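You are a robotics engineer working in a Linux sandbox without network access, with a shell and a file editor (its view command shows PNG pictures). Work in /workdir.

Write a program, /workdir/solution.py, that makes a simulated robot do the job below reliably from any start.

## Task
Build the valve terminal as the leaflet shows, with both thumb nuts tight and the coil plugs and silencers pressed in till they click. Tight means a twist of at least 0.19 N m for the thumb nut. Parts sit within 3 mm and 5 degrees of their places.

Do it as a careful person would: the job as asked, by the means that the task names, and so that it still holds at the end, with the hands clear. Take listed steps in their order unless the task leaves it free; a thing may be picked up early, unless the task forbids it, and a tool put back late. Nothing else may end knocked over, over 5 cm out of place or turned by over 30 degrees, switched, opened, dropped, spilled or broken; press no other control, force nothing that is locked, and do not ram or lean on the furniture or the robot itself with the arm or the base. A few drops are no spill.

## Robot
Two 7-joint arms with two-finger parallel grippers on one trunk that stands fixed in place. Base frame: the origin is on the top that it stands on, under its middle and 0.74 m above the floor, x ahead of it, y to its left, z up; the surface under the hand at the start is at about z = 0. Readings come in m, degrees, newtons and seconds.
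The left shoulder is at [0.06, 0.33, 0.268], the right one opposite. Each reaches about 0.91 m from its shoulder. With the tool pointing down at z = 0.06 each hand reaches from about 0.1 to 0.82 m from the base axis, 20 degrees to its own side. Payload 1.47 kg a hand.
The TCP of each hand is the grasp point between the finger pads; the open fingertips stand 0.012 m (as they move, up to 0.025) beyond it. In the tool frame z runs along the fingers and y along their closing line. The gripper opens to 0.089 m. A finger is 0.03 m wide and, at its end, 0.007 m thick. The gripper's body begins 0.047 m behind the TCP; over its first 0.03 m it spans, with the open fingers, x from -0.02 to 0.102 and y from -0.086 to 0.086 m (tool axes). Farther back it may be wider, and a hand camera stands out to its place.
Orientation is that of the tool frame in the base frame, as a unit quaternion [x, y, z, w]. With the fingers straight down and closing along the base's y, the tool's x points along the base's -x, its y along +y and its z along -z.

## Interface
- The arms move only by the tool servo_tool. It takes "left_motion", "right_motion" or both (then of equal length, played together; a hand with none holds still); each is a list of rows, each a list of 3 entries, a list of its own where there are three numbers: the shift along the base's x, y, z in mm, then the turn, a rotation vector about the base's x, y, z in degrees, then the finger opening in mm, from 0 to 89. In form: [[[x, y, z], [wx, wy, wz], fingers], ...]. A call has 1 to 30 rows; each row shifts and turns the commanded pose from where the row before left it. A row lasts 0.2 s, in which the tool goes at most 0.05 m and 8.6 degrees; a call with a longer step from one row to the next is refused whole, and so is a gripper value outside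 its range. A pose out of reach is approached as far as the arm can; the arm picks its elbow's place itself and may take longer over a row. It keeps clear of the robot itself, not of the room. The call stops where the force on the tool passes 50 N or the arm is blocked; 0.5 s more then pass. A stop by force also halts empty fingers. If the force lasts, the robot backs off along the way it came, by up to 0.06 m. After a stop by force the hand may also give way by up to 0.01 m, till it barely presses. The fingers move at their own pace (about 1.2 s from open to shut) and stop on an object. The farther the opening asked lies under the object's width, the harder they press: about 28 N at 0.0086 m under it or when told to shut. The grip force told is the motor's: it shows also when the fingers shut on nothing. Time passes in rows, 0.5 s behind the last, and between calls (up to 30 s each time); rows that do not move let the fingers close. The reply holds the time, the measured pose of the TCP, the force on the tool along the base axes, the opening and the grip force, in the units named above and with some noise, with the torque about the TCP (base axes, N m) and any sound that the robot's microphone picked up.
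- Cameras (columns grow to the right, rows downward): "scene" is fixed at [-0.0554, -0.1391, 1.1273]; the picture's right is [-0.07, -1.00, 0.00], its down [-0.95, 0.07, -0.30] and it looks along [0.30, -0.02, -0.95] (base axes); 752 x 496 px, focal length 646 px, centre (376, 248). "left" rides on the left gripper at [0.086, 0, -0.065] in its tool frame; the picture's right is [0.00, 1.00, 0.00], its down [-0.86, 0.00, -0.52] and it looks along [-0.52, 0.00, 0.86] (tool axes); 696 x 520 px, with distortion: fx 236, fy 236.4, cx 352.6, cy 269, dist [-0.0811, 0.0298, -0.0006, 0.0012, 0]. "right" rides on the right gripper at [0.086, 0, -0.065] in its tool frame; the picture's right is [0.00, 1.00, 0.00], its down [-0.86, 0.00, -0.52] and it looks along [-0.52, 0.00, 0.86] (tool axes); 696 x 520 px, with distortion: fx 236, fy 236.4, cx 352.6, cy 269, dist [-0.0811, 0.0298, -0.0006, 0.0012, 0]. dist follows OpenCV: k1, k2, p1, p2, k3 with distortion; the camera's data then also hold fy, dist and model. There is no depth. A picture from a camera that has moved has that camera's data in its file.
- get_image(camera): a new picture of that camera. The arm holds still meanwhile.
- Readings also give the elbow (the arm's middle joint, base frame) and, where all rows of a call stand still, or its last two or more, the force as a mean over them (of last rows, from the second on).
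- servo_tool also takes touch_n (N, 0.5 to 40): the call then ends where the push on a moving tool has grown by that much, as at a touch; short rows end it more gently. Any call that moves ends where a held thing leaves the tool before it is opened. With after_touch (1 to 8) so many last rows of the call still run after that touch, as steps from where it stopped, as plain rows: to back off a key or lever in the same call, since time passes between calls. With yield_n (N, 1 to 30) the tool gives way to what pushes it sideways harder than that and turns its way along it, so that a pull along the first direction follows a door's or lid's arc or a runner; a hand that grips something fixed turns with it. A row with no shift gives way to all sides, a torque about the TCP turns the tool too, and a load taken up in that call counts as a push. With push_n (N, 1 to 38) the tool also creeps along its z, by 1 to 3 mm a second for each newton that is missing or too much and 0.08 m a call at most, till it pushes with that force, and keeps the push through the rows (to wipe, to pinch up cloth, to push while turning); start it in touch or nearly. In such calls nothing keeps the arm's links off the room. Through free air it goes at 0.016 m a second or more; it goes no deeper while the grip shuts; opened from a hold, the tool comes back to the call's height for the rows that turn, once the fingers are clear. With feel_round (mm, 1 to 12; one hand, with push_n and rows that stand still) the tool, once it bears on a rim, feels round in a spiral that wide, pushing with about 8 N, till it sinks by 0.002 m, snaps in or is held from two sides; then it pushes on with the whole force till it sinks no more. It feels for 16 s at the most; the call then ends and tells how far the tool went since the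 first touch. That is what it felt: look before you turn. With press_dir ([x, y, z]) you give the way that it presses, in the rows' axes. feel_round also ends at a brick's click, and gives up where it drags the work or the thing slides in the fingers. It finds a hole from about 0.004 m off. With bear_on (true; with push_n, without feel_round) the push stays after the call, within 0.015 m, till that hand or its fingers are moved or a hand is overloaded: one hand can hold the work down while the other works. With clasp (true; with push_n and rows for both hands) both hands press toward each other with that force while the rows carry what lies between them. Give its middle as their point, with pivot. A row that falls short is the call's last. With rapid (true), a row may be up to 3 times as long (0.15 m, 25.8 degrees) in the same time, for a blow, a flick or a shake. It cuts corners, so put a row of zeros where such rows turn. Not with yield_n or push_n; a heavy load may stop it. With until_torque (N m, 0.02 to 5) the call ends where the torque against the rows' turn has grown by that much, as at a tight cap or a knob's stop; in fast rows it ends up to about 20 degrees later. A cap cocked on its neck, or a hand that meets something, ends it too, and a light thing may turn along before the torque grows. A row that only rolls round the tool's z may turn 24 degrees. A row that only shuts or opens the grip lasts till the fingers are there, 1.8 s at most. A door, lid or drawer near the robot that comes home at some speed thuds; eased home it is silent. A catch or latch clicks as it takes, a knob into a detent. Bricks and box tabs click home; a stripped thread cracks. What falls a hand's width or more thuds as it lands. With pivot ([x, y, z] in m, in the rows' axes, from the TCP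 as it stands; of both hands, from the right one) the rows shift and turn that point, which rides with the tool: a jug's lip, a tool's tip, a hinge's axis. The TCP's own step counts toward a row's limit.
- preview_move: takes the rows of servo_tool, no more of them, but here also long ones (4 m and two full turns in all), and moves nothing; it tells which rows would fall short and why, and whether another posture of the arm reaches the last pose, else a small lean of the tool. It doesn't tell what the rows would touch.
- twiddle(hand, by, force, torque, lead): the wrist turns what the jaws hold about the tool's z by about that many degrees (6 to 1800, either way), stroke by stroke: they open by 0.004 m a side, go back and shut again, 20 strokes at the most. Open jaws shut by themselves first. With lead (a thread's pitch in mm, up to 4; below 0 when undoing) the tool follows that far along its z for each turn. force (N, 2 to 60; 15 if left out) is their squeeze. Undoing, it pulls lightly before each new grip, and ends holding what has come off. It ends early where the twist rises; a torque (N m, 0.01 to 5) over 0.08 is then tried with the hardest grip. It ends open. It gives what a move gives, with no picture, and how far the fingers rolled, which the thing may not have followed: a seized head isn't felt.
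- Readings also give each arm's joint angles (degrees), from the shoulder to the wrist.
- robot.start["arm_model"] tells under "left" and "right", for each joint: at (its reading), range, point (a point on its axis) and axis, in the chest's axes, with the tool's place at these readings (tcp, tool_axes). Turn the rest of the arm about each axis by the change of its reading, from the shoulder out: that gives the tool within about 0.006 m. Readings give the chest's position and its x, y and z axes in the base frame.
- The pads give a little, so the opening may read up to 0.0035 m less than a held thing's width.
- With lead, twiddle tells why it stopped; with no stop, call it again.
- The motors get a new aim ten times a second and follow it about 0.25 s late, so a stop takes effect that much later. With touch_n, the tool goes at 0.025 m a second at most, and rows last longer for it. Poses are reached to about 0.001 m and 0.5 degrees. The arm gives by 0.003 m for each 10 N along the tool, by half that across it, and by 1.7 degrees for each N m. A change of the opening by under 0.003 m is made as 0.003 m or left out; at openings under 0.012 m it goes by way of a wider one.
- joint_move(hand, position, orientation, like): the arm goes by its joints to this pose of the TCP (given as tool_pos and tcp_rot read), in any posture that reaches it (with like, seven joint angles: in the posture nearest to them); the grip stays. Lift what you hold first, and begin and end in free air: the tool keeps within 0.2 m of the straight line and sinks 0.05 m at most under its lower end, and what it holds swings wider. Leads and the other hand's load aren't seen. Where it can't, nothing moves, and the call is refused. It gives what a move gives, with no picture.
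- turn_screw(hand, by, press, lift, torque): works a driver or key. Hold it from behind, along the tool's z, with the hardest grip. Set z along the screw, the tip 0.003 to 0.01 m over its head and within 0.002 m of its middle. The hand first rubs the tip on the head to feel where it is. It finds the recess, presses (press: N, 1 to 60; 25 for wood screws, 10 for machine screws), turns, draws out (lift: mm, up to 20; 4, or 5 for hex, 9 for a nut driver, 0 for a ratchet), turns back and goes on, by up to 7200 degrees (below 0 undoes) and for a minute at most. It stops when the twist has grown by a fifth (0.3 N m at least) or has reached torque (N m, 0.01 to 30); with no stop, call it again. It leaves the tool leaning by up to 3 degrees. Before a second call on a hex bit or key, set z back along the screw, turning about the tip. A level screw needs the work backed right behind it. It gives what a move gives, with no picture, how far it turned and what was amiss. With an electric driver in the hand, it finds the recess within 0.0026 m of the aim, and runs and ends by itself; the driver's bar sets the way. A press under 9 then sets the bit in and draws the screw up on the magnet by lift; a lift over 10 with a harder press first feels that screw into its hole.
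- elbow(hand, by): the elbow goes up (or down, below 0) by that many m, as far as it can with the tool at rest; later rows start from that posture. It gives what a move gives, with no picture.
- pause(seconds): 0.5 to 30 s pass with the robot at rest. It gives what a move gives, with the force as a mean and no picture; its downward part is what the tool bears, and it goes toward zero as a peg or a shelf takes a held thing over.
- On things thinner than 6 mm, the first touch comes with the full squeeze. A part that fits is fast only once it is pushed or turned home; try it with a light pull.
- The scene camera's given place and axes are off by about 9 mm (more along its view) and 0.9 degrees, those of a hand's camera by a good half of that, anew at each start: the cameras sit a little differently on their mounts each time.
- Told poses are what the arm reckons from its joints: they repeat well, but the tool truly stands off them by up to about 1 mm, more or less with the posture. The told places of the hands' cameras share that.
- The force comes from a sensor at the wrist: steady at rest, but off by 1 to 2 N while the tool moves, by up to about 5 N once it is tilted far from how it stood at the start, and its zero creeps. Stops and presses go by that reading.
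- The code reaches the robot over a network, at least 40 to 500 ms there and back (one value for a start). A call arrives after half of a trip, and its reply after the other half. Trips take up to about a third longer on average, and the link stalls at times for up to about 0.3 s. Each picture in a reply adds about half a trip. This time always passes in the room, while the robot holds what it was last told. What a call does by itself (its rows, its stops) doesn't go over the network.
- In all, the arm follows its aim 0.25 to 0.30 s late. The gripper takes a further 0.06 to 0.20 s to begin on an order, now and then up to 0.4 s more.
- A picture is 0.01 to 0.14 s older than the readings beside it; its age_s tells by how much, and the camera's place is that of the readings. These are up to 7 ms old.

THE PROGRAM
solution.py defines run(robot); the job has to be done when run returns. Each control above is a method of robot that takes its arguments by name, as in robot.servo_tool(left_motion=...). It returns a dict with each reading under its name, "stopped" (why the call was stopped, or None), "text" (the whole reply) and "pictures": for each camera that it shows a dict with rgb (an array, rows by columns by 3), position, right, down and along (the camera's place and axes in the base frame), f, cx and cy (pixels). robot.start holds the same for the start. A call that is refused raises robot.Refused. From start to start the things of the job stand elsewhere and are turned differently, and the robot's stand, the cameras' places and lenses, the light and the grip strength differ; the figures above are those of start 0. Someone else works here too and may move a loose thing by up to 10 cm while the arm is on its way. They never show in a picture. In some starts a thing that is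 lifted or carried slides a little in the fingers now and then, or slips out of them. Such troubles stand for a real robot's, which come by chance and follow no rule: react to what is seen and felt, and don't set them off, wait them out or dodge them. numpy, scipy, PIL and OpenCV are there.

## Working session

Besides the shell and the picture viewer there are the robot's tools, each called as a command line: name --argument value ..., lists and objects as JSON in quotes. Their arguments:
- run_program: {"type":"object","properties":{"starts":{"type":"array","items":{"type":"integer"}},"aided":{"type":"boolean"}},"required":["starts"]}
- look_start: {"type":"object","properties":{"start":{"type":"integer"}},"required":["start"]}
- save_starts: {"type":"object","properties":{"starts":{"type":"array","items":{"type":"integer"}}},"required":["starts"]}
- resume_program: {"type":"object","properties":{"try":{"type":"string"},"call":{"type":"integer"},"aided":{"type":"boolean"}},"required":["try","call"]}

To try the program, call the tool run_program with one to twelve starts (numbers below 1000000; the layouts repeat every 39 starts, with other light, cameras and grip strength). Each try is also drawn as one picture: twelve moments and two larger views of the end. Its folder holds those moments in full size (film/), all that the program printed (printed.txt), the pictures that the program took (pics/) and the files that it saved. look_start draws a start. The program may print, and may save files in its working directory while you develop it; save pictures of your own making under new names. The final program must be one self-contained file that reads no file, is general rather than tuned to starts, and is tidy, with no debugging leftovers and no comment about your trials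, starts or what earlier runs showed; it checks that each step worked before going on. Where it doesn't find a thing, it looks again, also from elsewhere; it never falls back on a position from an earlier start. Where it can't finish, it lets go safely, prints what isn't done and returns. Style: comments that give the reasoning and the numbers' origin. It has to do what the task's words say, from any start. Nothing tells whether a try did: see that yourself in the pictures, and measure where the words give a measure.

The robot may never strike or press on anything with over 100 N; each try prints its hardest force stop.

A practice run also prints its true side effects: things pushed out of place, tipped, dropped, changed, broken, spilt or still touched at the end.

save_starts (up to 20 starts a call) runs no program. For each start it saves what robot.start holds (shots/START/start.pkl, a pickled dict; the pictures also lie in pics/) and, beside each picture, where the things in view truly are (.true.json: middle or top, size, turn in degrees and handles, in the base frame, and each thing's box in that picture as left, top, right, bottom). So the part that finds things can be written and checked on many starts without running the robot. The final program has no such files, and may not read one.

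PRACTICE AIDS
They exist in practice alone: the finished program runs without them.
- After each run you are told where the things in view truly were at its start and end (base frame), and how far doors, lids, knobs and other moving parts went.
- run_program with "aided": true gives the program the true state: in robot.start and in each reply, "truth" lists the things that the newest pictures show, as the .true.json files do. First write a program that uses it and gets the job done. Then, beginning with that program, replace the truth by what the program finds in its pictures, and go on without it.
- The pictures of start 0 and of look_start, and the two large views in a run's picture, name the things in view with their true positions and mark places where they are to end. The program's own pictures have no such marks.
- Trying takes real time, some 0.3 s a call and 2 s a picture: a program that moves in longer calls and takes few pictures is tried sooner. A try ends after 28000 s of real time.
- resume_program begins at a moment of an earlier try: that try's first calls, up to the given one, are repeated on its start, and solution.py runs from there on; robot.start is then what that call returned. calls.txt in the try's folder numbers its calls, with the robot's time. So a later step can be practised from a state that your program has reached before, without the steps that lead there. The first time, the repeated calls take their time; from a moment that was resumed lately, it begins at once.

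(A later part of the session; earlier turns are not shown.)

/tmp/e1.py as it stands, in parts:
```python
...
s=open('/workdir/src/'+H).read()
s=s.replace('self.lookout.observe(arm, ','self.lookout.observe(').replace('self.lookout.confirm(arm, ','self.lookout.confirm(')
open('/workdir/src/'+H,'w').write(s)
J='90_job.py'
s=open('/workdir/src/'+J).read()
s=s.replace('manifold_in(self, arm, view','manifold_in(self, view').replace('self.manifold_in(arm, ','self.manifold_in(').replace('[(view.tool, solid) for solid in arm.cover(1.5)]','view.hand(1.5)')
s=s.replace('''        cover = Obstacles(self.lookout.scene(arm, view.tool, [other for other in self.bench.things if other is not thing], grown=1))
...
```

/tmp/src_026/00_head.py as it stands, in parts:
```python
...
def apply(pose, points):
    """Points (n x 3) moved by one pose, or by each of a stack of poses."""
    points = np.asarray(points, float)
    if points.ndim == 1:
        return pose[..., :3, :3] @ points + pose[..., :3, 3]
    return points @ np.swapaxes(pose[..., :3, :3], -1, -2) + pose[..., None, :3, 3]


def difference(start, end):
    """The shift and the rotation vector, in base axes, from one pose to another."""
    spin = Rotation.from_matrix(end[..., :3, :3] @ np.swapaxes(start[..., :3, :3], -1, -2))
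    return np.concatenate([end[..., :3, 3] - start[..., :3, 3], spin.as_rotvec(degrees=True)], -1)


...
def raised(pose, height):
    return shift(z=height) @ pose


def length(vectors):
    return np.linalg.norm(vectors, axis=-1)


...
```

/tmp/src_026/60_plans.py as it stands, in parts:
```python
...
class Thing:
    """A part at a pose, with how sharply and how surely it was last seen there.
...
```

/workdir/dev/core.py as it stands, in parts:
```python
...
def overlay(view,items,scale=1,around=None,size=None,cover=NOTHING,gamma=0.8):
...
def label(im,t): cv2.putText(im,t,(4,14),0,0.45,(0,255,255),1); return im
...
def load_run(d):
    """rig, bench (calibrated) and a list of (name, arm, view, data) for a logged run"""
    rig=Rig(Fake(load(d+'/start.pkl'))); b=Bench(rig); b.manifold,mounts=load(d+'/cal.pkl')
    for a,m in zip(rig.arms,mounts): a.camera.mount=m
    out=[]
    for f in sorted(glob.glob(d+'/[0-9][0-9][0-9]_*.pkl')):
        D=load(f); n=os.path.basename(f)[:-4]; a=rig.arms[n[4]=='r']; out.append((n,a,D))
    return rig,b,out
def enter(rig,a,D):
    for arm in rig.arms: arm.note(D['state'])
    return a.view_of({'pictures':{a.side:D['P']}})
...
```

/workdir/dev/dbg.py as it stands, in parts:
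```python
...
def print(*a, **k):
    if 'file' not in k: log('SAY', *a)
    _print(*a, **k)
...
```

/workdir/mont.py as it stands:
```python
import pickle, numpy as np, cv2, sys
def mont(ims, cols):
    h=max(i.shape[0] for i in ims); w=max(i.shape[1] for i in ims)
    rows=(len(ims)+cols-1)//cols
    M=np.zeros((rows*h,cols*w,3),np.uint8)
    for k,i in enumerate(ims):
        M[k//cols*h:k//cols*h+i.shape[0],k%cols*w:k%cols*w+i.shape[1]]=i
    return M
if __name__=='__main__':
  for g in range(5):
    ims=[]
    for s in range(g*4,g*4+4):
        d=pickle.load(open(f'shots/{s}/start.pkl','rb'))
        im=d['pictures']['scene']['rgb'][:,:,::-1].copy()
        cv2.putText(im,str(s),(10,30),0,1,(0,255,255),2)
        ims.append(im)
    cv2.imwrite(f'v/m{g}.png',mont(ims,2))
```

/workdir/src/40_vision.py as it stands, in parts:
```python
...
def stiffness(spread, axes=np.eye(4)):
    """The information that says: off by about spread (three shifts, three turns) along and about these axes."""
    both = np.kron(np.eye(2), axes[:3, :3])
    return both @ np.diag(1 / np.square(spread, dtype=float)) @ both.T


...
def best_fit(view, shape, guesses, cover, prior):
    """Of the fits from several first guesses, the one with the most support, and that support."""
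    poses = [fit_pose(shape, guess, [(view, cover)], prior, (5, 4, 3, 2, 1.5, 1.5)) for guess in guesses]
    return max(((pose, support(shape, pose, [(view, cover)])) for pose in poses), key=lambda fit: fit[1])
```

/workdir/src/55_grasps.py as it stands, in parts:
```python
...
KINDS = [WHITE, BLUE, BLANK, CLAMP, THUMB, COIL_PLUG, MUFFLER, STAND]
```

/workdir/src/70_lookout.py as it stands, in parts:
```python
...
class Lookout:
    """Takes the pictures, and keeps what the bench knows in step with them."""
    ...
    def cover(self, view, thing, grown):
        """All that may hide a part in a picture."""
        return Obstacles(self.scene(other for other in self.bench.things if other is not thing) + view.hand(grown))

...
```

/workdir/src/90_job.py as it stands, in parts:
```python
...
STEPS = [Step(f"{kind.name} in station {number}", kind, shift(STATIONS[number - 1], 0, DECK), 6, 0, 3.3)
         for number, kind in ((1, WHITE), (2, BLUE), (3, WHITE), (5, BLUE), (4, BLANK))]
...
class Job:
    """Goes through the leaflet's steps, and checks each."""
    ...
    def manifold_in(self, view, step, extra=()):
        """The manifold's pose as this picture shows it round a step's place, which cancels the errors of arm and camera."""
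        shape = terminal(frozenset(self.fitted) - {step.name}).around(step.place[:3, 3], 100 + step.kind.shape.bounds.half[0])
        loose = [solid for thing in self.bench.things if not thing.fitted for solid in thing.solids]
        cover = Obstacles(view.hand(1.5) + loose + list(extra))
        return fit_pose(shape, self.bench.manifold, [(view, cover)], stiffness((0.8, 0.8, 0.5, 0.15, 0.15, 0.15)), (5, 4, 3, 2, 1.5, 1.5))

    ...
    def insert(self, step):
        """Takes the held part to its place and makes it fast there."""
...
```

```bash
cd /workdir && ls runs | tail -15; grep -n "left thumb nut\|LOSE" runs/027_start53/log.txt | head -30; grep -n "070_r" runs/027_start53/log.txt
```

```text
025_start5
026_start13
026_start3
027_start39
027_start45
027_start46
027_start47
027_start48
027_start49
027_start53
027_start54
027_start55
027_start56
027_start57
027_start58
489:SEAT left thumb nut True from [-0.06  0.15 13.88 -0.25 -0.01 -0.14] to [ 0.94 -1.75  4.58  0.32 -0.09 -0.23]
498:LOSE left thumb nut b 0.26 [('mb nut', array([-1. , -0.6,  2.5]), 163.0, 0)]
499:SAY fitting the left thumb nut: the thumb nut is not seen on its place
504:AGAIN fitting the left thumb nut 698s
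520:AGAIN fitting the left thumb nut 714s
521:DONE fitting the left thumb nut 714s
608:DONE tightening the left thumb nut 1044s
496:  #349 PIC 070_r by locate
```

```bash
cd /workdir && cat src/40_vision.py | sed -n 1,150p; cat dev/t52.py dev/t47.py
```

```text
# ---------------------------------------------------------------- pictures

class Camera:
    """A hand camera: its lens, and where it sits on the hand, as told and as measured."""

    def __init__(self, picture, tool):
        self.focal = np.array([picture["f"], picture.get("fy", picture["f"])])
        self.centre = np.array([picture["cx"], picture["cy"]]) - 0.5  # told from the first pixel's corner
        self.distortion = np.array(picture.get("dist", np.zeros(5)), float)
        self.told_mount = inverse(tool) @ self.told_pose(picture)
        self.mount = self.told_mount.copy()
        self.size = columns, rows = np.array(np.shape(picture["rgb"])[1::-1])
        self.coarse_rays = self.rays(np.stack(np.meshgrid(np.arange(0.5, columns, 2), np.arange(0.5, rows, 2)), -1))
        self.table_colour = None

    @staticmethod
    def told_pose(picture):
        return frame(picture["right"], picture["down"], picture["along"], 1000 * np.array(picture["position"]))

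    def pixels(self, points):
        """Where points in the camera's frame show; those far outside the lens's field go far outside the picture."""
        k1, k2, p1, p2, k3 = self.distortion.tolist()
        depth = np.maximum(points[..., 2], 1e-3)
        x, y = np.clip(points[..., 0] / depth, -3, 3), np.clip(points[..., 1] / depth, -3, 3)
        r2 = x * x + y * y
        radial = 1 + r2 * (k1 + r2 * (k2 + r2 * k3))
        bent = [x * radial + 2 * p1 * x * y + p2 * (r2 + 2 * x * x), y * radial + p1 * (r2 + 2 * y * y) + 2 * p2 * x * y]
        return np.stack(bent, -1) * self.focal + self.centre

    def shows(self, pixels, border=3):
        return ((pixels >= border) & (pixels < self.size - 1 - border)).all(-1)

    def rays(self, pixels):
        flat = ((np.asarray(pixels, float) - self.centre) / self.focal).reshape(-1, 1, 2)
        straight = cv2.undistortPointsIter(flat, np.eye(3), self.distortion, None, None, (cv2.TERM_CRITERIA_COUNT, 20, 0))
        return unit(np.column_stack([straight[:, 0], np.ones(len(flat))]))


class View:
    """One picture, with the pose and the opening of the hand that took it."""

    def __init__(self, camera, picture, opening):
        self.camera, self.opening = camera, opening
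        self.tool = camera.told_pose(picture) @ inverse(camera.told_mount)
        self.rgb = cv2.GaussianBlur(np.asarray(picture["rgb"], np.float32), (0, 0), 0.6)
        self.shows, self.size = camera.shows, camera.size

    @property
    def pose(self):
        return self.tool @ self.camera.mount

    @property
    def eye(self):
        return self.pose[:3, 3]

    def hand(self, grown):
        return hand_in_view(self.tool, self.opening, grown)

    def pixels(self, points):
        return self.camera.pixels(apply(inverse(self.pose), points))

    def scale(self, point):
        """Pixels per mm at a point."""
        return self.camera.focal[0] / length(point - self.eye)

    def sample(self, image, pixels):
        """The image's values at pixels (rows x columns x 2)."""
        return cv2.remap(image, pixels.astype(np.float32), None, cv2.INTER_LINEAR, borderMode=cv2.BORDER_REPLICATE)


# Where the picture's edges lie from a shape's outline: for each outline point its miss in pixels,
# how the outline moves when the point does (pixels per mm, base axes), and a weight of 0 to 1.
Match = namedtuple("Match", "points slopes misses weights solids")


def match_edges(view, shape, pose, cover, reach):
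    """Looks across the outline, up to reach pixels either way, for the step in colour that belongs to it."""
    points, outward, solids, along = shape.outline(apply(inverse(pose), view.eye))
    points, outward, along = apply(pose, points), outward @ pose[:3, :3].T, unit(along) @ pose[:3, :3].T
    pixels = view.pixels(points)
    keep = view.shows(pixels)
    keep[keep] = ~cover.hide(view.eye, points[keep] - 2 * unit(points[keep] - view.eye), 0.6)
    points, outward, along, solids, pixels = points[keep], outward[keep], along[keep], solids[keep], pixels[keep]
    if not len(points):
        return Match(points, points, np.zeros(0), np.zeros(0), solids)
    motion = np.stack([(view.pixels(points + 0.05 * axis) - pixels) / 0.05 for axis in (X, Y, Z)], -1)
    tangent = unit((motion @ along[..., None])[..., 0])
    normal = tangent[:, ::-1] * (1, -1)
    normal *= np.sign((normal * (motion @ outward[..., None])[..., 0]).sum(1))[:, None]

    offsets = np.arange(-np.ceil(reach) - 1, np.ceil(reach) + 1.25, 0.5)
    across = pixels[:, None] + offsets[:, None] * normal[:, None]
    profile = sum(view.sample(view.rgb, across + side * tangent[:, None]) for side in (-0.8, 0, 0.8)) / 3
    step = length(profile[:, 2:] - profile[:, :-2])
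    before, strength, after = step[:, :-2], step[:, 1:-1], step[:, 2:]
    # Grain makes steps of 2 to 3 grey levels a pixel; beyond 10 an edge is as sure as it gets.
    merit = (strength >= before) * (strength > after) * strength / (strength + 10)
    merit = merit * np.exp(-0.5 * (offsets[2:-2] / (0.7 * reach)) ** 2)
    rows, best = np.arange(len(points)), merit.argmax(1)
    a, b, c = before[rows, best], strength[rows, best], after[rows, best]
    misses = offsets[2:-2][best] + 0.25 * np.clip((a - c) / np.minimum(a - 2 * b + c, -1e-6), -1, 1)
    weights = (merit[rows, best] > 0) * np.clip((b - 3) / 9, 0, 1)
    return Match(points, (normal[:, None] @ motion)[:, 0], misses, weights, solids)


def normal_equations(match, pivot, reach):
    """Robust least-squares terms for a shift (mm) and a turn (degrees) of the matched points about a pivot."""
    slopes = np.hstack([match.slopes, np.radians(np.cross(match.points - pivot, match.slopes))])
    # Neighbouring points share their errors, so each counts as if it were good to a pixel only.
    weights = match.weights / (1 + (match.misses / (0.3 * reach)) ** 2) ** 2
    return slopes.T @ (slopes * weights[:, None]), slopes.T @ (weights * match.misses)


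def stiffness(spread, axes=np.eye(4)):
    """The information that says: off by about spread (three shifts, three turns) along and about these axes."""
    both = np.kron(np.eye(2), axes[:3, :3])
    return both @ np.diag(1 / np.square(spread, dtype=float)) @ both.T


def fit_pose(shape, pose, sights, prior, reaches=(4, 3, 2, 2, 1.5, 1.5), expected=None):
    """Moves a pose till the outline lies on the edges in all sights, each a view with what covers the thing there.

    The prior holds the thing's middle near the expected pose, or near the first guess.
    """
    to_middle = shift(*shape.middle)
    middle, anchor = pose @ to_middle, (pose if expected is None else expected) @ to_middle
    for reach in reaches:
        hessian, pull = prior.copy(), prior @ difference(middle, anchor)
        for view, cover in sights:
            match = match_edges(view, shape, middle @ inverse(to_middle), cover, reach)
            more_hessian, more_pull = normal_equations(match, middle[:3, 3], reach)
            hessian, pull = hessian + more_hessian, pull + more_pull
        middle = moved(middle, np.linalg.solve(hessian, pull))
    return middle @ inverse(to_middle)


def support(shape, pose, sights):
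    """The share of a shape's visible outline that lies on edges in the pictures."""
    hits = []
    for view, cover in sights:
        match = match_edges(view, shape, pose, cover, 2)
        slack = 0.6 + 0.25 * view.scale(apply(pose, shape.middle))  # grain, and what the shape is off by
        hits += list(match.weights * (np.abs(match.misses) < slack))
    return sum(hits) / max(len(hits), 10)


def best_fit(view, shape, guesses, cover, prior):
    """Of the fits from several first guesses, the one with the most support, and that support."""
    poses = [fit_pose(shape, guess, [(view, cover)], prior, (5, 4, 3, 2, 1.5, 1.5)) for guess in guesses]
    return max(((pose, support(shape, pose, [(view, cover)])) for pose in poses), key=lambda fit: fit[1])
from core import *
# crops round a true thing: run name-substring pics...
rig,b,out=load_run('runs/'+sys.argv[1]); ims=[]
for pic in sys.argv[4:]:
    n,a,D=[o for o in out if o[0].startswith(pic)][0]; v=enter(rig,a,D)
    c=[u for u in D['truth'] if sys.argv[2] in u['name']]
    if not c: continue
    u=min(c,key=lambda u:length(1000*np.array(u['centre'])-v.tool[:3,3])); p=1000*np.array(u['centre'])
    s=float(sys.argv[3]); ims.append(label(overlay(v,[],s,p,(int(390/s),int(330/s)),gamma=0.55),'%s tilt %d'%(n,u['tilt'])))
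cv2.imwrite('v/out.png',mont(ims,4))
from core import *
KK={k.name:k for k in KINDS}
ims=[]
for c in sys.argv[2:]:
    s,pic=c.split(':')[:2]
    rig,b,out=load_run(f'runs/{s}')
    i=[k for k,o in enumerate(out) if o[0].startswith(pic)][0]; n,a,D=out[i]; v=enter(rig,a,D)
    things=out[min(i+1,len(out)-1)][2]['things']
    ims.append(label(overlay(v,[(KK[t[0]].shape,t[1]) for t in things],float(sys.argv[1])),c))
    print(c,[(u['name'],(1000*np.array(u['centre'])).round().tolist(),u['yaw'],u['tilt']) for u in D['truth'] or [] if length(1000*np.array(u['centre'])-v.tool[:3,3])<140])
cv2.imwrite('v/out.png',mont(ims,2))
```

```bash
cd /workdir && sed -n 478,522p runs/027_start53/log.txt | cut -c1-260; cd dev && OMP_NUM_THREADS=1 python - <<'E'
import os; os.chdir('..'); import sys; sys.path.insert(0,'dev')
sys.argv=['x','027_start53','thumb nut','3','068','069','070','071']
exec(open('dev/t52.py').read())
E
```

```text
   manifold [-0.33  0.76  0.6   0.05 -0.01 -0.04]
  #337 618s servo r {'touch_n': 8} [287.9 193.3 123.9] F [ 0.  -0.5 -0.4] w 24.9 T [0.05 0.   0.  ] q [ 66  25   1 101  -1  54 -23] dR    
  #338 620s servo r {'touch_n': 8} [286.8 193.2 117.3] F [ 0.3 -0.2 -0.4] w 24.9 T [0.02 0.05 0.  ] q [ 66  26   1 101  -1  53 -23] dR    
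  #339 PIC 068_r by aim
   measure 0.68 [ 0.    0.42 -0.03  0.   -0.    0.  ] truth [('mb nut', array([-0.6, -0.4,  0.4]), -173.0, 1)]
   manifold [-0.41  0.66  0.78  0.04 -0.07 -0.08]
  #340 621s servo r {'touch_n': 8} [287.1 193.2 112.8] F [ 0.3 -0.3 -0.2] w 24.9 T [0.03 0.04 0.  ] q [ 66  26   1 101  -1  52 -23] dR    
  #341 622s servo r {'touch_n': 5} [287.4 193.6 111.1] F [ 0.2 -0.4  0.5] w 24.9 T [0.01 0.04 0.  ] q [ 66  26   1 101  -1  52 -23] dR [-0.3 -0.  -0.1] stopped in row 4 (right hand): the force on the tool changed by as muc  
  #342 626s servo r {'push_n': 8, 'feel_round': 3} [288.1 191.3 103.5] F [0.6 0.4 0.9] w 24.3 T [ 0.06  0.04 -0.01] q [ 65  26   1 103  -1  50 -23] dR [ 0.3 -0.1 -0.2] stopped in row 3 (right hand): it sank and bears again, or is held fro {'the right tool went
  #343 627s servo r  [288.1 191.3 103.5] F [ 0.3 -0.1  0.4] w 24.3 T [ 0.05  0.02 -0.01] q [ 65  26   1 103  -1  50 -23] dR [ 0.3 -0.1 -0.2]   
  #344 629s servo r  [288.1 191.3 103.5] F [ 0.4  0.7 -2.2] w 24.3 T [ 0.04 -0.01 -0.01] q [ 65  26   1 103  -1  50 -23] dR [ 0.3 -0.1 -0.2]   
SEAT left thumb nut True from [-0.06  0.15 13.88 -0.25 -0.01 -0.14] to [ 0.94 -1.75  4.58  0.32 -0.09 -0.23]
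  #345 630s servo r  [288.1 191.7 104. ] F [ 0.  -0.4 -0.1] w 30.3 T [0.06 0.01 0.01] q [ 65  26   1 103  -1  50 -23] dR [ 0.3 -0.1 -0.2]   
  #346 PIC 069_r by locate
   manifold [-0.48  0.53  0.75  0.04 -0.06 -0.02]
   locate 5.8 b 0.90 [('mb nut', array([-1. , -0.6,  5.5]), -171.0, 0)]
  #347 631s servo r {'touch_n': 8} [287.  192.9 104.9] F [-0.1 -0.1  0.1] w 30.3 T [0.01 0.   0.  ] q [ 66  26   1 102  -1  51 -22] dR [ 0.2 -0.2 -0.2]   
  #348 696s twidd r {'by': 1440.0, 'force': 15, 'lead': np.float64(1.0)} [288.  192.1 101.8] F [-0.1 -0.5  0.2] w 37.5 T [ 0.06 -0.01  0.  ] q [ 92  30 -30 102  19  53 176] dR [ -0.2   0.1 148.8]  {'fingers rolled': 1110.0, 'strokes': 7} 
  #349 PIC 070_r by locate
   manifold [-0.22  0.13 -0.06 -0.09 -0.01  0.09]
LOSE left thumb nut b 0.26 [('mb nut', array([-1. , -0.6,  2.5]), 163.0, 0)]
SAY fitting the left thumb nut: the thumb nut is not seen on its place
  #350 697s servo r  [287.4 192.3 126.8] F [ 0.1 -0.8  0.2] w 37.5 T [ 0.11  0.02 -0.01] q [ 95  29 -34 101  19  56 176] dR [ -0.2   0.1 148.8]   
  #351 698s servo r  [287.5 192.  126.7] F [-0.1 -0.5  0. ] w 37.5 T [ 0.07 -0.01 -0.01] q [ 95  29 -34 101  19  56 176] dR [ -0.2   0.1 148.8]   
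  #352 PIC 071_r by recover
   obs 15 things 0.4s  
AGAIN fitting the left thumb nut 698s
  #353 702s servo r  [287.6 192.  126.6] F [ 0.  -0.2  0. ] w 88.8 T [0.03 0.01 0.  ] q [ 95  29 -34 101  19  56 176] dR    
  #354 704s joint r  [280.5 207.4 196.1] F [-0.1 -0.1  0.1] w 88.8 T [ 0.01 -0.02 -0.01] q [ 67  23   1  92   0  65 128] dR    dq 0.6
  #355 PIC 072_r by visit
   obs 15 things 0.3s  
  #356 706s joint r  [295.8 221.7 194. ] F [-0.2 -0.5  0.3] w 88.8 T [ 0.07 -0.03  0.  ] q [66 27  2 86 -1 67 67] dR    dq 1.4
  #357 708s joint r  [312.2 234.6 190.9] F [ 0.1 -0.4  0.2] w 88.8 T [0.05 0.01 0.  ] q [66 31  0 81  0 68  6] dR    dq 0.3
  #358 PIC 073_r by visit
   obs 15 things 0.3s  
  #359 711s joint r  [341.4 200.8 205. ] F [ 0.1 -0.6  0.3] w 88.8 T [ 0.09  0.   -0.04] q [ 46  47  27  55 -11  97 -64] dR    dq 0.6
  #360 712s joint r  [302.1 204.5 204.3] F [-0.3 -0.3  0.5] w 88.8 T [ 0.04 -0.03 -0.01] q [ 37  36  39  78 -16  80 -79] dR    dq 0.5
  #361 714s joint r  [241.  191.5 190.7] F [-0.3 -0.2  0.3] w 88.8 T [ 0.02 -0.02  0.  ] q [ 29  25  50 100 -21  65 -95] dR    dq 0.4
  #362 PIC 074_r by visit
   obs 15 things 0.2s  
STUDY thumb nut [289. 193.  84.] 4 views -> (array([287.7, 193.3,  81.2]), 'up', array([-0.08,  0.03,  1.  ]), 'yaw -174') 3s truth [('mb nut', array([ 0.3, -1.3, -0.2]), 163.0, 0)]
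INSPECTED thumb nut [289.04 192.58  84.33]
AGAIN fitting the left thumb nut 714s
DONE fitting the left thumb nut 714s
PICK thumb nut [364. -34.   9.] left fits cost 0 16 2 real 1223
```

View /workdir/v/out.png

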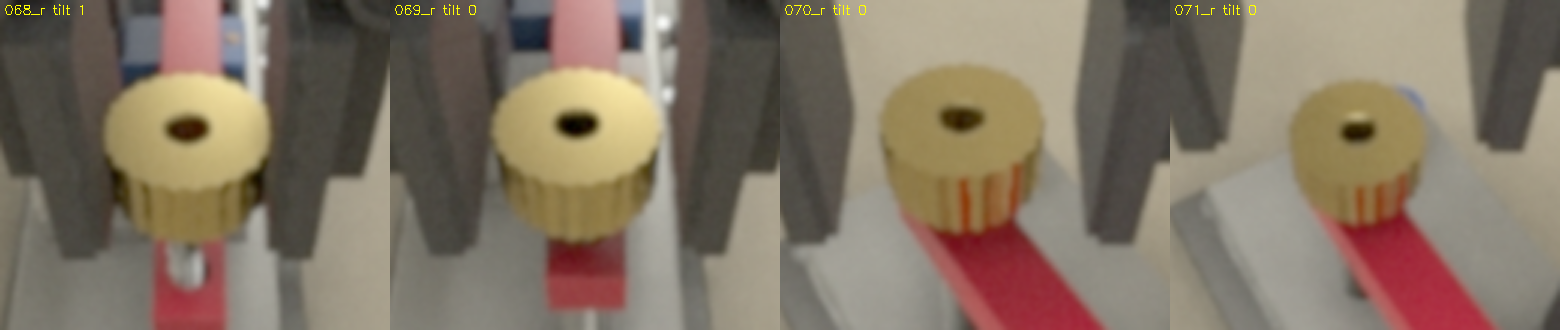

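```bash
cd /workdir && cat dev/core.py | head -80; cat > dev/t60.py <<'E'
from core import *
KK={k.name:k for k in KINDS}
rig,b,out=load_run('runs/'+sys.argv[1]); ims=[]
step=[s for s in STEPS if s.name==sys.argv[2]][0]
for pic in sys.argv[3:]:
    n,a,D=[o for o in out if o[0].startswith(pic)][0]; v=enter(rig,a,D)
    job=Job.__new__(Job); job.rig=rig; job.bench=b; job.lookout=Lookout(b)
    b.things=[]
    for t in D['things']:
        th=Thing(KK[t[0]],t[1]); th.fitted=t[2]; b.things.append(th)
    job.fitted={k:None for k in D['fitted']}
    thing=min(b.things,key=lambda t:length(t.pose[:3,3]-(b.manifold@step.place)[:3,3]))
    place=job.manifold_in(v,step)@step.place
    for pr in ((0.3,0.3,3,.5,.5,.5),(1,1,3,1,1,1)):
        guesses=[raised(place,h) for h in np.arange(0,step.depth+2,3)]
        pose,bk=best_fit(v,step.kind.shape,guesses,job.lookout.cover(v,thing,1),stiffness(pr))
        print(n,pr,bk,difference(place,pose).round(2))
        ims.append(label(overlay(v,[(step.kind.shape,pose)],4,apply(pose,step.kind.shape.middle),(100,90)),n+' %.2f'%bk))
cv2.imwrite('v/out.png',mont(ims,4))
E
OMP_NUM_THREADS=1 PYTHONPATH=dev python dev/t60.py 027_start53 "left thumb nut" 069 070
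```

```text
import sys,glob,pickle,json,time,os
sys.path.insert(0,'/workdir/dev'); sys.path.insert(0,'/workdir')
for _f in sorted(glob.glob('/workdir/src/*.py')): exec(compile(open(_f).read(),_f,'exec'))
from mont import mont
np.set_printoptions(suppress=True,precision=2,linewidth=200)
def load(f):
    d=pickle.load(open(f,'rb'))
    if isinstance(d,dict) and 'P' in d and np.ndim(d['P']['rgb'])<3: d['P']['rgb']=cv2.imdecode(d['P']['rgb'],1)
    return d
def tool_of(st,h):
    T=shift(*(1000*np.array(st[h+'_tool_pos']))); T[:3,:3]=Rotation.from_quat(st[h+'_tcp_rot']).as_matrix(); return T
def start_view(s,h):
    d=load(f'/workdir/shots/{s}/start.pkl'); T=tool_of(d,h); c=Camera(d['pictures'][h],T)
    return View(c,d['pictures'][h],1000*d[h+'_grip_width'])
def file_view(f,cam,h):
    d=load(f); return View(cam,d['P'],1000*d['state'][h+'_grip_width'])
NOTHING=Obstacles([])
def overlay(view,items,scale=1,around=None,size=None,cover=NOTHING,gamma=0.8):
    im=(255*(np.clip(view.rgb[:,:,::-1],0,255)/255)**gamma).astype(np.uint8); o=np.zeros(2)
    if around is not None:
        c=view.pixels(np.array([around]))[0]; o=np.round(c-np.array(size)/2)
        im=cv2.warpAffine(im,np.array([[1,0,-o[0]],[0,1,-o[1]]],float),tuple(size))
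    im=cv2.resize(im,None,fx=scale,fy=scale,interpolation=cv2.INTER_CUBIC)
    for shape,pose in items:
        p=apply(pose,shape.outline(apply(inverse(pose),view.eye))[0])
        if len(p)==0: continue
        p=p[~cover.hide(view.eye,p-2*unit(p-view.eye),0.6)]
        if len(p)==0: continue
        for u in (view.pixels(p)-o+0.5)*scale-0.5:
            if np.abs(u).max()<1e4: cv2.circle(im,tuple(np.round(u).astype(int)),0 if scale<2 else 1,(0,255,0),-1)
    return cv2.rotate(im,cv2.ROTATE_180)
def label(im,t): cv2.putText(im,t,(4,14),0,0.45,(0,255,255),1); return im
def truth_pose(t):
    n=t['name']; c=1000*np.array(t['centre'])
    return c,t['yaw'],t['tilt']
class Fake:
    def __init__(self,start): self.start=start
    class Refused(Exception): pass
def load_run(d):
    """rig, bench (calibrated) and a list of (name, arm, view, data) for a logged run"""
    rig=Rig(Fake(load(d+'/start.pkl'))); b=Bench(rig); b.manifold,mounts=load(d+'/cal.pkl')
    for a,m in zip(rig.arms,mounts): a.camera.mount=m
    out=[]
    for f in sorted(glob.glob(d+'/[0-9][0-9][0-9]_*.pkl')):
        D=load(f); n=os.path.basename(f)[:-4]; a=rig.arms[n[4]=='r']; out.append((n,a,D))
    return rig,b,out
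def enter(rig,a,D):
    for arm in rig.arms: arm.note(D['state'])
    return a.view_of({'pictures':{a.side:D['P']}})
import inspect as _i
def diag_reconstruct():
    """reconstruct() with its locals kept in DIAG"""
    s=open('/workdir/src/68_reading.py').read(); s=s[s.index('def reconstruct'):]
    k=s.rindex('    return thing if'); s=s[:k]+'    DIAG.clear(); DIAG.update(locals())\n'+s[k:]
    g=globals(); exec(s,g); return g['reconstruct']
DIAG={}Traceback (most recent call last):
  File "/workdir/dev/t60.py", line 1, in <module>
    from core import *
  File "/workdir/dev/core.py", line 3, in <module>
    for _f in sorted(glob.glob('/workdir/src/*.py')): exec(compile(open(_f).read(),_f,'exec'))
                                                      ~~~~^^^^^^^^^^^^^^^^^^^^^^^^^^^^^^^^^^^^
  File "/workdir/src/00_head.py", line 11, in <module>
    import cv2
ModuleNotFoundError: No module named 'cv2'
```

```bash
cd /workdir && echo $PYTHONPATH; OMP_NUM_THREADS=1 python dev/t60.py 027_start53 "left thumb nut" 069 070
```

```text
069_r (0.3, 0.3, 3, 0.5, 0.5, 0.5) 0.89739376 [ 0.25  0.12  5.83 -0.13  0.    0.  ]
069_r (1, 1, 3, 1, 1, 1) 0.88697183 [ 0.3   0.43  6.07 -0.69 -0.11  0.01]
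070_r (0.3, 0.3, 3, 0.5, 0.5, 0.5) 0.2613233 [-0.16  0.07  2.71  0.01 -0.03  0.  ]
070_r (1, 1, 3, 1, 1, 1) 0.88555306 [-1.8   0.34  3.43  0.47 -0.15  0.  ]
```

```bash
cd /workdir && grep -n "SEAT.*silencer\|STUDY\|snap" runs/027_start54/log.txt | cut -c1-250 | head -30; n=$(grep -n "SEAT.*silencer" runs/027_start54/log.txt | head -1 | cut -d: -f1); sed -n "$((n-14)),$((n+22))p" runs/027_start54/log.txt | cut -c1-300
```

```text
583:  #412 1112s servo l {'push_n': 22, 'yield_n': 2} [394.6 229.6 132.8] F [-1.2  2.1 19.8] w 0.0 T [-0.17  0.25  0.01] q [ 15 -15   1 150   1  45  61] dR [-0.2 -0.2  0.1]  {'heard': 'snap'} 
674:  #481 1238s servo r {'push_n': 22, 'yield_n': 2} [368.7 207.5 132.9] F [-3.7 -3.8 20.4] w 0.0 T [-0.11  0.11  0.01] q [ 60  34   0  86   0  60 105] dR [0.6 0.  0.3]  {'heard': 'snap'} 
768:  #553 1392s servo r {'push_n': 22, 'yield_n': 2} [344.3 180.7 133.2] F [-1.  -3.3 20.4] w 0.0 T [-0.02  0.17  0.03] q [60 27  1 97  0 56 16] dR [ 0.3 -0.1 -0. ]  {'heard': 'snap'} 
854:  #620 1526s servo r {'push_n': 2} [293.1 128.9 134.2] F [ 0.3 -0.7  1.9] w 0.0 T [0.09 0.1  0.03] q [ 62  15   1 115   0  51 108] dR [-0.1  0.3  0.1]  {'heard': 'snap'} 
935:SEAT left silencer True from [-0.16  0.19 16.63  0.28  0.04  0.21] to [-1.36  1.39 -0.87 -1.12  0.85  2.81]
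948:  #692 1676s servo l {'push_n': 22, 'yield_n': 2} [455.1 287.3 106.2] F [-2.2  1.2 21.6] w 0.0 T [-0.18  0.18  0.03] q [  2  -2   4 142   0  41  51] dR [ 0.1  0.  -0.1]  {'heard': 'snap'} 
993:STUDY silencer [ 344. -177.    8.] 3 views -> (array([ 344.6, -177.6,    8.5]), 'up', array([-0.  ,  1.  , -0.05]), 'yaw 35') 1s truth [('lencer', array([-0.6, -1.4, -0.5]), -142.0, 93)]
1098:  #806 1921s servo r {'push_n': 8, 'feel_round': 3} [220.4  53.4  68.2] F [-0.4 -4.4 17.8] w 15.7 T [ 0.05 -0.01  0.08] q [ 136    4  -60  155 -137   34  -16] dR [ 6.4 -6.2 -0.3]  {'the right tool went since the first touch': [-0.001, -0.0009, -
1101:SEAT right silencer False from [ 0.15 -0.21 16.67 -0.03 -0.11  0.07] to [-0.65 -0.21 -8.43  5.85 -5.9  -0.4 ]
1124:STUDY silencer [274. 111.  53.] 3 views -> (array([235.6,  72.1,  56.6]), 'up', array([-0.05,  0.15,  0.99]), 'yaw -8') 1s truth [('lencer', array([-0.6, -3.1,  0.4]), -78.0, 0)]
1158:STUDY silencer [236.  72.  57.] 4 views -> (array([237.6,  70.6,  56.4]), 'up', array([-0.08,  0.16,  0.98]), 'yaw -78') 2s truth [('lencer', array([-2.6, -1.6,  0.6]), -78.0, 0)]
1192:STUDY silencer [277. 110.  52.] 4 views -> (array([238.5,  69.9,  57.3]), 'up', array([0.15, 0.23, 0.96]), 'yaw -33') 1s truth [('lencer', array([-3.5, -0.9, -0.3]), -78.0, 0)]
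1223:STUDY silencer [239.  70.  57.] 4 views -> (array([237.9,  72.4,  56.8]), 'up', array([0.13, 0.28, 0.95]), 'yaw -11') 2s truth [('lencer', array([-2.9, -3.4,  0.2]), -78.0, 0)]
1255:STUDY silencer [238.  72.  57.] 4 views -> (array([233.1,  67.1,  57.3]), 'up', array([-0.16,  0.05,  0.99]), 'yaw 52') 1s truth [('lencer', array([ 1.9,  1.9, -0.3]), -78.0, 0)]
1287:STUDY silencer [263.  92.  37.] 4 views -> (array([231.5,  66.4,  55.7]), 'up', array([ 0.03, -0.17,  0.98]), 'yaw -75') 1s truth [('lencer', array([3.5, 2.6, 1.3]), -78.0, 0)]
1317:STUDY silencer [265.  88.  36.] 4 views -> (array([233.2,  68.3,  57.3]), 'up', array([-0.1 ,  0.11,  0.99]), 'yaw 38') 2s truth [('lencer', array([ 1.8,  0.7, -0.3]), -78.0, 0)]
1347:STUDY silencer [270.  98.  36.] 4 views -> None 2s truth [(' valve', array([11.3, 41.7, 23.5]), -135.0, 0), (' block', array([37.3, 67.7,  8.5]), -135.0, 0), ('mb nut', array([-31.7,  14.7,  42.5]), -78.0, 0), ('lencer', array([-34.7, -29.3,  20
1364:STUDY silencer [209.  89.  40.] 3 views -> None 1s truth [('mb nut', array([29.2, 24.4, 39.1]), -78.0, 0), ('lencer', array([ 26.2, -19.6,  17.1]), -78.0, 0)]
1385:STUDY silencer [249.  29.  12.] 3 views -> None 2s truth [('lencer', array([-13.6,  40.1,  45. ]), -78.0, 0)]
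1405:STUDY silencer [161.  17.   8.] 3 views -> (array([232.6,  70.4,  57.7]), 'up', array([-0.07, -0.19,  0.98]), 'yaw -113') 1s truth [('lencer', array([ 2.4, -1.4, -0.7]), -78.0, 0)]
1436:STUDY silencer [279. 104.  36.] 4 views -> (array([232.2,  66.2,  56.4]), 'up', array([-0.06,  0.17,  0.98]), 'yaw 110') 2s truth [('lencer', array([2.8, 2.8, 0.6]), -78.0, 0)]
  #672 1630s joint l  [448.6 309.5 116.7] F [ 1.6  1.6 -2.1] w 14.7 T [-0.37  0.12 -0.28] q [ -7   0 -11 144  58  56  45] dR    dq 10.3
  #673 PIC 117_l by aim
   measure 0.63 [-0.08 -0.09 -0.19  0.    0.   -0.  ] truth [('lencer', array([1.3, 1.4, 0.3]), 94.0, 1)]
   manifold [-0.88 -1.68 -0.52 -0.13 -0.08 -0.05]
  #674 1632s servo l {'touch_n': 8} [448.4 308.2 102.7] F [ 1.5  1.6 -2.2] w 14.7 T [-0.38  0.11 -0.27] q [ -7   2 -11 144  60  55  42] dR    
  #675 1633s servo l {'touch_n': 8} [448.4 308.   98.9] F [ 1.4  1.4 -2.1] w 14.7 T [-0.35  0.11 -0.24] q [ -7   3 -11 144  60  55  42] dR    
  #676 PIC 118_l by aim
   measure 0.54 [ 0.   -0.35  0.01  0.    0.   -0.  ] truth [('lencer', array([1.1, 1. , 0.2]), 94.0, 1)]
   manifold [-0.69 -1.86 -0.42 -0.16 -0.04 -0.08]
  #677 1635s servo l {'touch_n': 8} [448.6 308.3  93.8] F [ 1.4  1.4 -2.1] w 14.7 T [-0.36  0.11 -0.25] q [ -7   4 -11 144  61  55  41] dR    
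  #678 1637s servo l {'touch_n': 5} [448.3 308.3  90. ] F [ 1.3  1.5 -2.1] w 14.7 T [-0.36  0.09 -0.24] q [ -7   4 -11 144  62  55  40] dR [ 0.1 -0.   0.1] stopped in row 5 (left hand): the force on the tool changed by as much  
  #679 1655s servo l {'push_n': 8, 'feel_round': 3} [447.6 309.4  76. ] F [-1.3 -2.3  6.8] w 14.7 T [-0.61  0.08 -0.31] q [ -7   7 -10 144  66  54  38] dR [-1.6  0.7  2.9]  {'the left tool went since the first touch': [-0.001, 0.001, -0.0019]} 
  #680 1656s servo l  [447.3 309.5  76.3] F [ 2.8 -1.9  0.8] w 14.7 T [-0.5   0.04 -0.25] q [ -7   7 -10 144  65  54  38] dR [-1.   0.8  2.8]   
  #681 1658s servo l  [447.4 309.5  76.3] F [ 1.5 -1.2  1.3] w 14.7 T [-0.49  0.06 -0.27] q [ -7   7 -10 144  65  54  38] dR [-1.1  0.9  2.8]   
SEAT left silencer True from [-0.16  0.19 16.63  0.28  0.04  0.21] to [-1.36  1.39 -0.87 -1.12  0.85  2.81]
  #682 1660s servo l  [447.5 309.4  76.4] F [ 1.4  1.2 -2.1] w 21.6 T [-0.37  0.09 -0.26] q [ -7   7 -10 144  65  54  38] dR [-1.2  0.9  2.6]   
  #683 1662s servo l  [446.5 310.7 100.3] F [ 1.3  1.4 -2.2] w 21.6 T [-0.4   0.08 -0.27] q [ -7   2 -11 145  62  55  43] dR [-1.2  0.9  3.3]   
  #684 1662s servo l  [446.1 310.3 119.6] F [ 1.2  1.2 -2. ] w 21.6 T [-0.36  0.06 -0.23] q [ -7  -1 -11 145  60  56  46] dR [-1.2  0.9  3.3]   
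DONE fitting the left silencer 1662s
  #685 1664s servo l  [446.5 310.3 119.6] F [ 1.2  1.3 -2.2] w 0.0 T [-0.39  0.06 -0.24] q [ -7  -1 -11 145  60  56  46] dR    
  #686 1666s joint l  [436.4 296.7 130.1] F [ 1.3  1.2 -2.1] w 0.0 T [-0.33  0.16 -0.14] q [ -4  -4  -6 142  39  55  48] dR    dq 0.6
  #687 1668s joint l  [454.9 287.8 147.1] F [ 0.8  1.5 -1.5] w 0.0 T [-0.21  0.11  0.01] q [  2  -7   4 139   1  48  51] dR    dq 4.2
  #688 PIC 119_l by come_over
   manifold [-0.7  -0.97  0.32  0.    0.04  0.02]
  #689 1670s servo l {'touch_n': 8} [454.4 287.  131.9] F [ 0.5  1.4 -1.4] w 0.0 T [-0.2   0.07  0.01] q [  2  -6   4 140   1  45  51] dR    
  #690 1672s servo l {'touch_n': 6} [454.1 287.3 118.3] F [ 0.8  1.5 -1.4] w 0.0 T [-0.21  0.11  0.02] q [  2  -4   4 141   0  43  51] dR [-0.   0.1 -0.1]   
  #691 1674s servo l {'touch_n': 3} [454.4 287.5 107.4] F [ 0.7  1.5 -0.9] w 0.0 T [-0.19  0.1   0.01] q [  2  -3   4 142   0  41  51] dR [-0.   0.1 -0.1] stopped in row 8 (left hand): the force on the tool changed by as much  
  #692 1676s servo l {'push_n': 22, 'yield_n': 2} [455.1 287.3 106.2] F [-2.2  1.2 21.6] w 0.0 T [-0.18  0.18  0.03] q [  2  -2   4 142   0  41  51] dR [ 0.1  0.  -0.1]  {'heard': 'snap'} 
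  #693 1679s servo l {'push_n': 2} [452.2 287.6 106.2] F [1.9 1.3 3.3] w 0.0 T [-0.16  0.05  0.  ] q [  2  -3   4 142   0  41  51] dR [ 0.1  0.5 -0.1]   
  #694 1680s servo l  [449.9 287.6 128.7] F [ 1.   1.6 -1.7] w 0.0 T [-0.2   0.13  0.02] q [  2  -6   4 141   0  46  51] dR [ 0.4  1.  -0. ]   
  #695 1681s servo l  [449.9 287.6 128.5] F [ 0.8  1.5 -1.9] w 0.0 T [-0.21  0.11  0.02] q [  2  -6   4 141   0  46  51] dR [ 0.4  1.  -0. ]   
DONE pressing in the left silencer 1681s
DRAG silencer [ 348. -172.    8.] right way [-39. -58.   0.] tool z [ 0.  0. -1.] cost 33
  #696 1688s joint l  [429.5 484.3 219.2] F [ 0.7  1.6 -1.4] w 0.0 T [-0.22  0.1   0.02] q [-24 -12   2 131   0  62  34] dR    dq 1.2
  #697 1690s joint l  [301.2 627.7 313.6] F [ 0.5  1.6 -1.4] w 0.0 T [-0.23  0.06  0.01] q [-51 -18   0 121   0  77  18] dR    dq 2.0
  #698 1692s joint l  [119.  662.5 404. ] F [ 0.8  1.5 -1.7] w 0.0 T [-0.21  0.1   0.01] q [-77 -25  -2 112  -1  93   1] dR    dq 3.0
  #699 1694s joint r  [ 356.6 -186.1  313.7] F [0.5 0.  0.9] w 0.0 T [0.01 0.07 0.02] q [ -3 -31  21 129  13  82  64] dR    dq 0.2
```

```bash
cd /workdir && sed -n "1086,1110p" runs/027_start54/log.txt | cut -c1-420; echo; n=$(grep -n "DONE pressing in the coil plug in station 3" runs/027_start39/log.txt | cut -d: -f1); sed -n "$((n-22)),$((n))p" runs/027_start39/log.txt | cut -c1-260
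```

```text
  #798 1903s joint r  [246.8  37.8 139.6] F [ 0.6 -0.2  1.4] w 14.7 T [-0.03  0.23  0.05] q [114 -17 -44 153 -77  37 -71] dR    dq 4.8
  #799 1905s joint r  [219.8  52.5 116. ] F [ 0.5 -0.1  1.2] w 14.7 T [-0.08  0.18  0.07] q [ 127  -18  -58  156 -114   31  -57] dR    dq 4.6
  #800 PIC 136_r by aim
   measure 0.77 [-0.09  0.22 -0.22 -0.   -0.    0.  ] truth [('lencer', array([-0.7,  0.1, -0.9]), -78.0, 1)]
   manifold [ 0.72  0.82  0.32 -0.01 -0.11  0.17]
  #801 1907s servo r {'touch_n': 8} [221.2  53.8 102.8] F [ 0.6 -0.1  1.3] w 14.7 T [-0.09  0.2   0.07] q [ 130  -13  -61  155 -118   28  -50] dR    
  #802 1909s servo r {'touch_n': 8} [221.5  53.8  98.7] F [ 0.5 -0.1  1.2] w 14.7 T [-0.09  0.18  0.06] q [ 130  -11  -62  155 -120   27  -48] dR    
  #803 PIC 137_r by aim
   measure 0.68 [-0.02  0.09 -0.04  0.    0.   -0.  ] truth [('lencer', array([-0.1, -0.2, -0.5]), -78.0, 1)]
   manifold [ 0.07  0.61  0.57 -0.01  0.1   0.02]
  #804 1910s servo r {'touch_n': 8} [221.2  53.5  93.5] F [0.5 0.  1.4] w 14.7 T [-0.11  0.19  0.06] q [ 131   -9  -63  154 -121   26  -45] dR    
  #805 1912s servo r {'touch_n': 5} [221.6  54.   89.3] F [0.5 0.  1.1] w 14.7 T [-0.09  0.17  0.05] q [ 132   -7  -64  154 -123   25  -42] dR [-0.  -0.1  0.1] stopped in row 5 (right hand): the force on the tool changed by as muc  
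  #806 1921s servo r {'push_n': 8, 'feel_round': 3} [220.4  53.4  68.2] F [-0.4 -4.4 17.8] w 15.7 T [ 0.05 -0.01  0.08] q [ 136    4  -60  155 -137   34  -16] dR [ 6.4 -6.2 -0.3]  {'the right tool went since the first touch': [-0.001, -0.0009, -0.0091], 'heard': 'snap'} 
  #807 1923s servo r  [220.4  53.5  68.4] F [ 3.8  7.  -1.2] w 15.2 T [-0.05  0.2   0.05] q [ 136    4  -60  155 -136   33  -17] dR [ 5.9 -5.8 -0.2]   
  #808 1924s servo r  [220.4  53.5  68.4] F [1.1 0.8 6.1] w 15.2 T [-0.05  0.16  0.02] q [ 136    4  -60  155 -136   33  -17] dR [ 5.8 -5.9 -0.4]   
SEAT right silencer False from [ 0.15 -0.21 16.67 -0.03 -0.11  0.07] to [-0.65 -0.21 -8.43  5.85 -5.9  -0.4 ]
  #809 1926s servo r  [218.1  50.3  95.6] F [ 0.1 -0.9  2.2] w 0.0 T [-0.06  0.16  0.08] q [ 132  -11  -59  158 -129   37  -35] dR [ 5.3 -5.5 -0.1] stopped in row 4 (right hand): the held thing left the tool; the comma  
  #810 1928s servo r {'touch_n': 8} [218.3  51.   97.2] F [ 0.  -0.5  1.5] w 0.0 T [-0.09  0.17  0.06] q [ 129  -11  -59  156 -123   31  -43] dR [ 1.6 -2.1 -0.1] stopped in row 3 (right hand): the force on the tool changed by as muc  
SAY fitting the right silencer: the hand did not get through (stopped in row 3 (right hand): the force on the tool changed by as much as was asked)
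  #811 1930s servo r  [218.7  51.1 122.1] F [ 0.7 -0.1  1. ] w 0.0 T [-0.05  0.16  0.07] q [ 124  -19  -54  158 -116   33  -54] dR [ 1.6 -2.   0. ]   
  #812 1930s servo r  [218.9  51.3 122.1] F [0.7 0.  1.1] w 0.0 T [-0.07  0.16  0.07] q [ 124  -19  -54  158 -116   33  -54] dR [ 1.6 -2.   0. ]   
  #813 PIC 138_r by recover
   obs 14 things 0.1s  
AGAIN fitting the right silencer 1930s
  #814 1934s servo r  [218.8  51.2 122. ] F [ 0.6 -0.1  0.9] w 88.3 T [-0.04  0.14  0.07] q [ 124  -19  -54  158 -116   33  -54] dR    

  #549 1412s servo r {'touch_n': 8} [ 338.  -229.5  120.9] F [-0.1  0.  -1.1] w 18.0 T [ 0.08  0.09 -0.08] q [ 16  13  -3 123   9  88   8] dR    
  #550 1414s servo r {'touch_n': 5} [ 337.5 -230.2  117.8] F [-0.9 -0.2  1.5] w 18.0 T [ 0.09  0.13 -0.07] q [ 12  13   1 124   9  88   8] dR [ 0.1 -0.   0.2] stopped in row 5 (right hand): the force on the tool changed by as muc  
  #551 1431s servo r {'push_n': 8, 'feel_round': 3} [ 338.3 -230.3  114.6] F [-0.7 -6.6  8.1] w 18.0 T [-0.08  0.27  0.04] q [ 11  13   0 124   9  87  11] dR [-1.6  0.  -3. ]  {'the right tool went since the first touch': [0.0006, -0.0003, -0.0026]} 
  #552 1432s servo r  [ 338.3 -230.3  114.8] F [-0.5 -3.9  3.2] w 18.0 T [-0.01  0.13 -0.01] q [ 11  13   1 124   9  87  11] dR [-1.4  0.  -2.8]   
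  #553 1434s servo r  [ 338.2 -230.3  114.9] F [ 0.1 -3.6 -0.1] w 18.0 T [-0.01  0.04 -0.01] q [ 11  13   1 124   9  87  11] dR [-1.5 -0.2 -2.8]   
SEAT coil plug in station 3 True from [ 0.15  0.77 10.31  0.13 -0.02  0.03] to [ 0.35 -0.03  4.31 -1.52 -0.22 -2.76]
  #554 1436s servo r  [ 337.6 -229.2  114.9] F [-0.6  0.  -1. ] w 24.0 T [ 0.08  0.05 -0.09] q [ 11  13   1 124  10  87  11] dR [-0.9 -0.4 -2.9]   
  #555 1437s servo r  [ 337.6 -229.6  140.1] F [-0.4  0.  -1.2] w 24.0 T [ 0.09  0.09 -0.1 ] q [ 11  10   1 123  10  90  11] dR [-1.1 -0.5 -2.8]   
  #556 1438s servo r  [ 337.7 -229.6  145. ] F [-0.3  0.  -1. ] w 24.0 T [ 0.08  0.07 -0.09] q [ 11  10   1 123  10  91  11] dR [-1.1 -0.4 -2.8]   
DONE fitting the coil plug in station 3 1438s
  #557 1440s servo r  [ 337.7 -229.6  144.9] F [-0.5 -0.1 -1. ] w 0.0 T [ 0.1   0.06 -0.11] q [ 11  10   1 123  10  91  11] dR    
  #558 1442s joint r  [ 323.7 -232.1  154.2] F [-0.7  0.  -1. ] w 0.0 T [ 0.04 -0.06 -0.05] q [ 14 -12   3 141   5  74  16] dR    dq 2.8
  #559 1444s joint r  [ 316.3 -229.5  157.9] F [-1.   0.2 -1. ] w 0.0 T [-0.03 -0.16 -0.01] q [ 21 -35   1 160   1  55  21] dR    dq 0.9
  #560 PIC 099_r by come_over
   manifold [-0.25 -0.48 -0.29  0.14  0.02  0.13]
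  #561 1445s servo r {'touch_n': 8} [ 316.4 -229.6  157.9] F [-0.9  0.1 -1. ] w 0.0 T [-0.02 -0.14 -0.01] q [ 20 -35   1 160   1  55  21] dR    
  #562 1447s servo r {'touch_n': 6} [ 315.8 -229.9  141.6] F [-0.9  0.1 -0.9] w 0.0 T [-0.02 -0.15 -0.01] q [ 20 -33   1 162   1  52  21] dR [-0.3  0.3 -0.1]   
  #563 1449s servo r {'touch_n': 3} [ 316.  -229.9  137.7] F [-1.3 -0.1 -0.2] w 0.0 T [-0.03 -0.14  0.  ] q [ 20 -32   1 162   1  51  21] dR [-0.3  0.3 -0.1] stopped in row 4 (right hand): the force on the tool changed by as muc  
  #564 1452s servo r {'push_n': 22, 'yield_n': 2} [ 320.8 -227.7  137. ] F [-1.9 -1.2 22.4] w 0.0 T [-0.13 -0.08  0.08] q [ 20 -32   1 162   1  49  21] dR [-0.3 -0.5  0.3]   
  #565 1454s servo r {'push_n': 2} [ 315.6 -229.4  134.1] F [-0.3 -0.9  1.5] w 0.0 T [-0.06 -0.16 -0.02] q [ 20 -32   1 162   1  50  21] dR [-0.5  0.4  0.2]  {'heard': 'snap'} 
  #566 1456s servo r  [ 314.9 -230.   158.9] F [-0.9  0.2 -1.1] w 0.0 T [-0.01 -0.16 -0.01] q [ 20 -35   1 160   1  56  21] dR [-0.4  0.4  0.2]   
  #567 1457s servo r  [ 314.9 -230.   158.6] F [-1.   0.  -1.2] w 0.0 T [ 0.   -0.16  0.  ] q [ 20 -35   1 160   1  56  21] dR [-0.4  0.4  0.2]   
DONE pressing in the coil plug in station 3 1457s
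```

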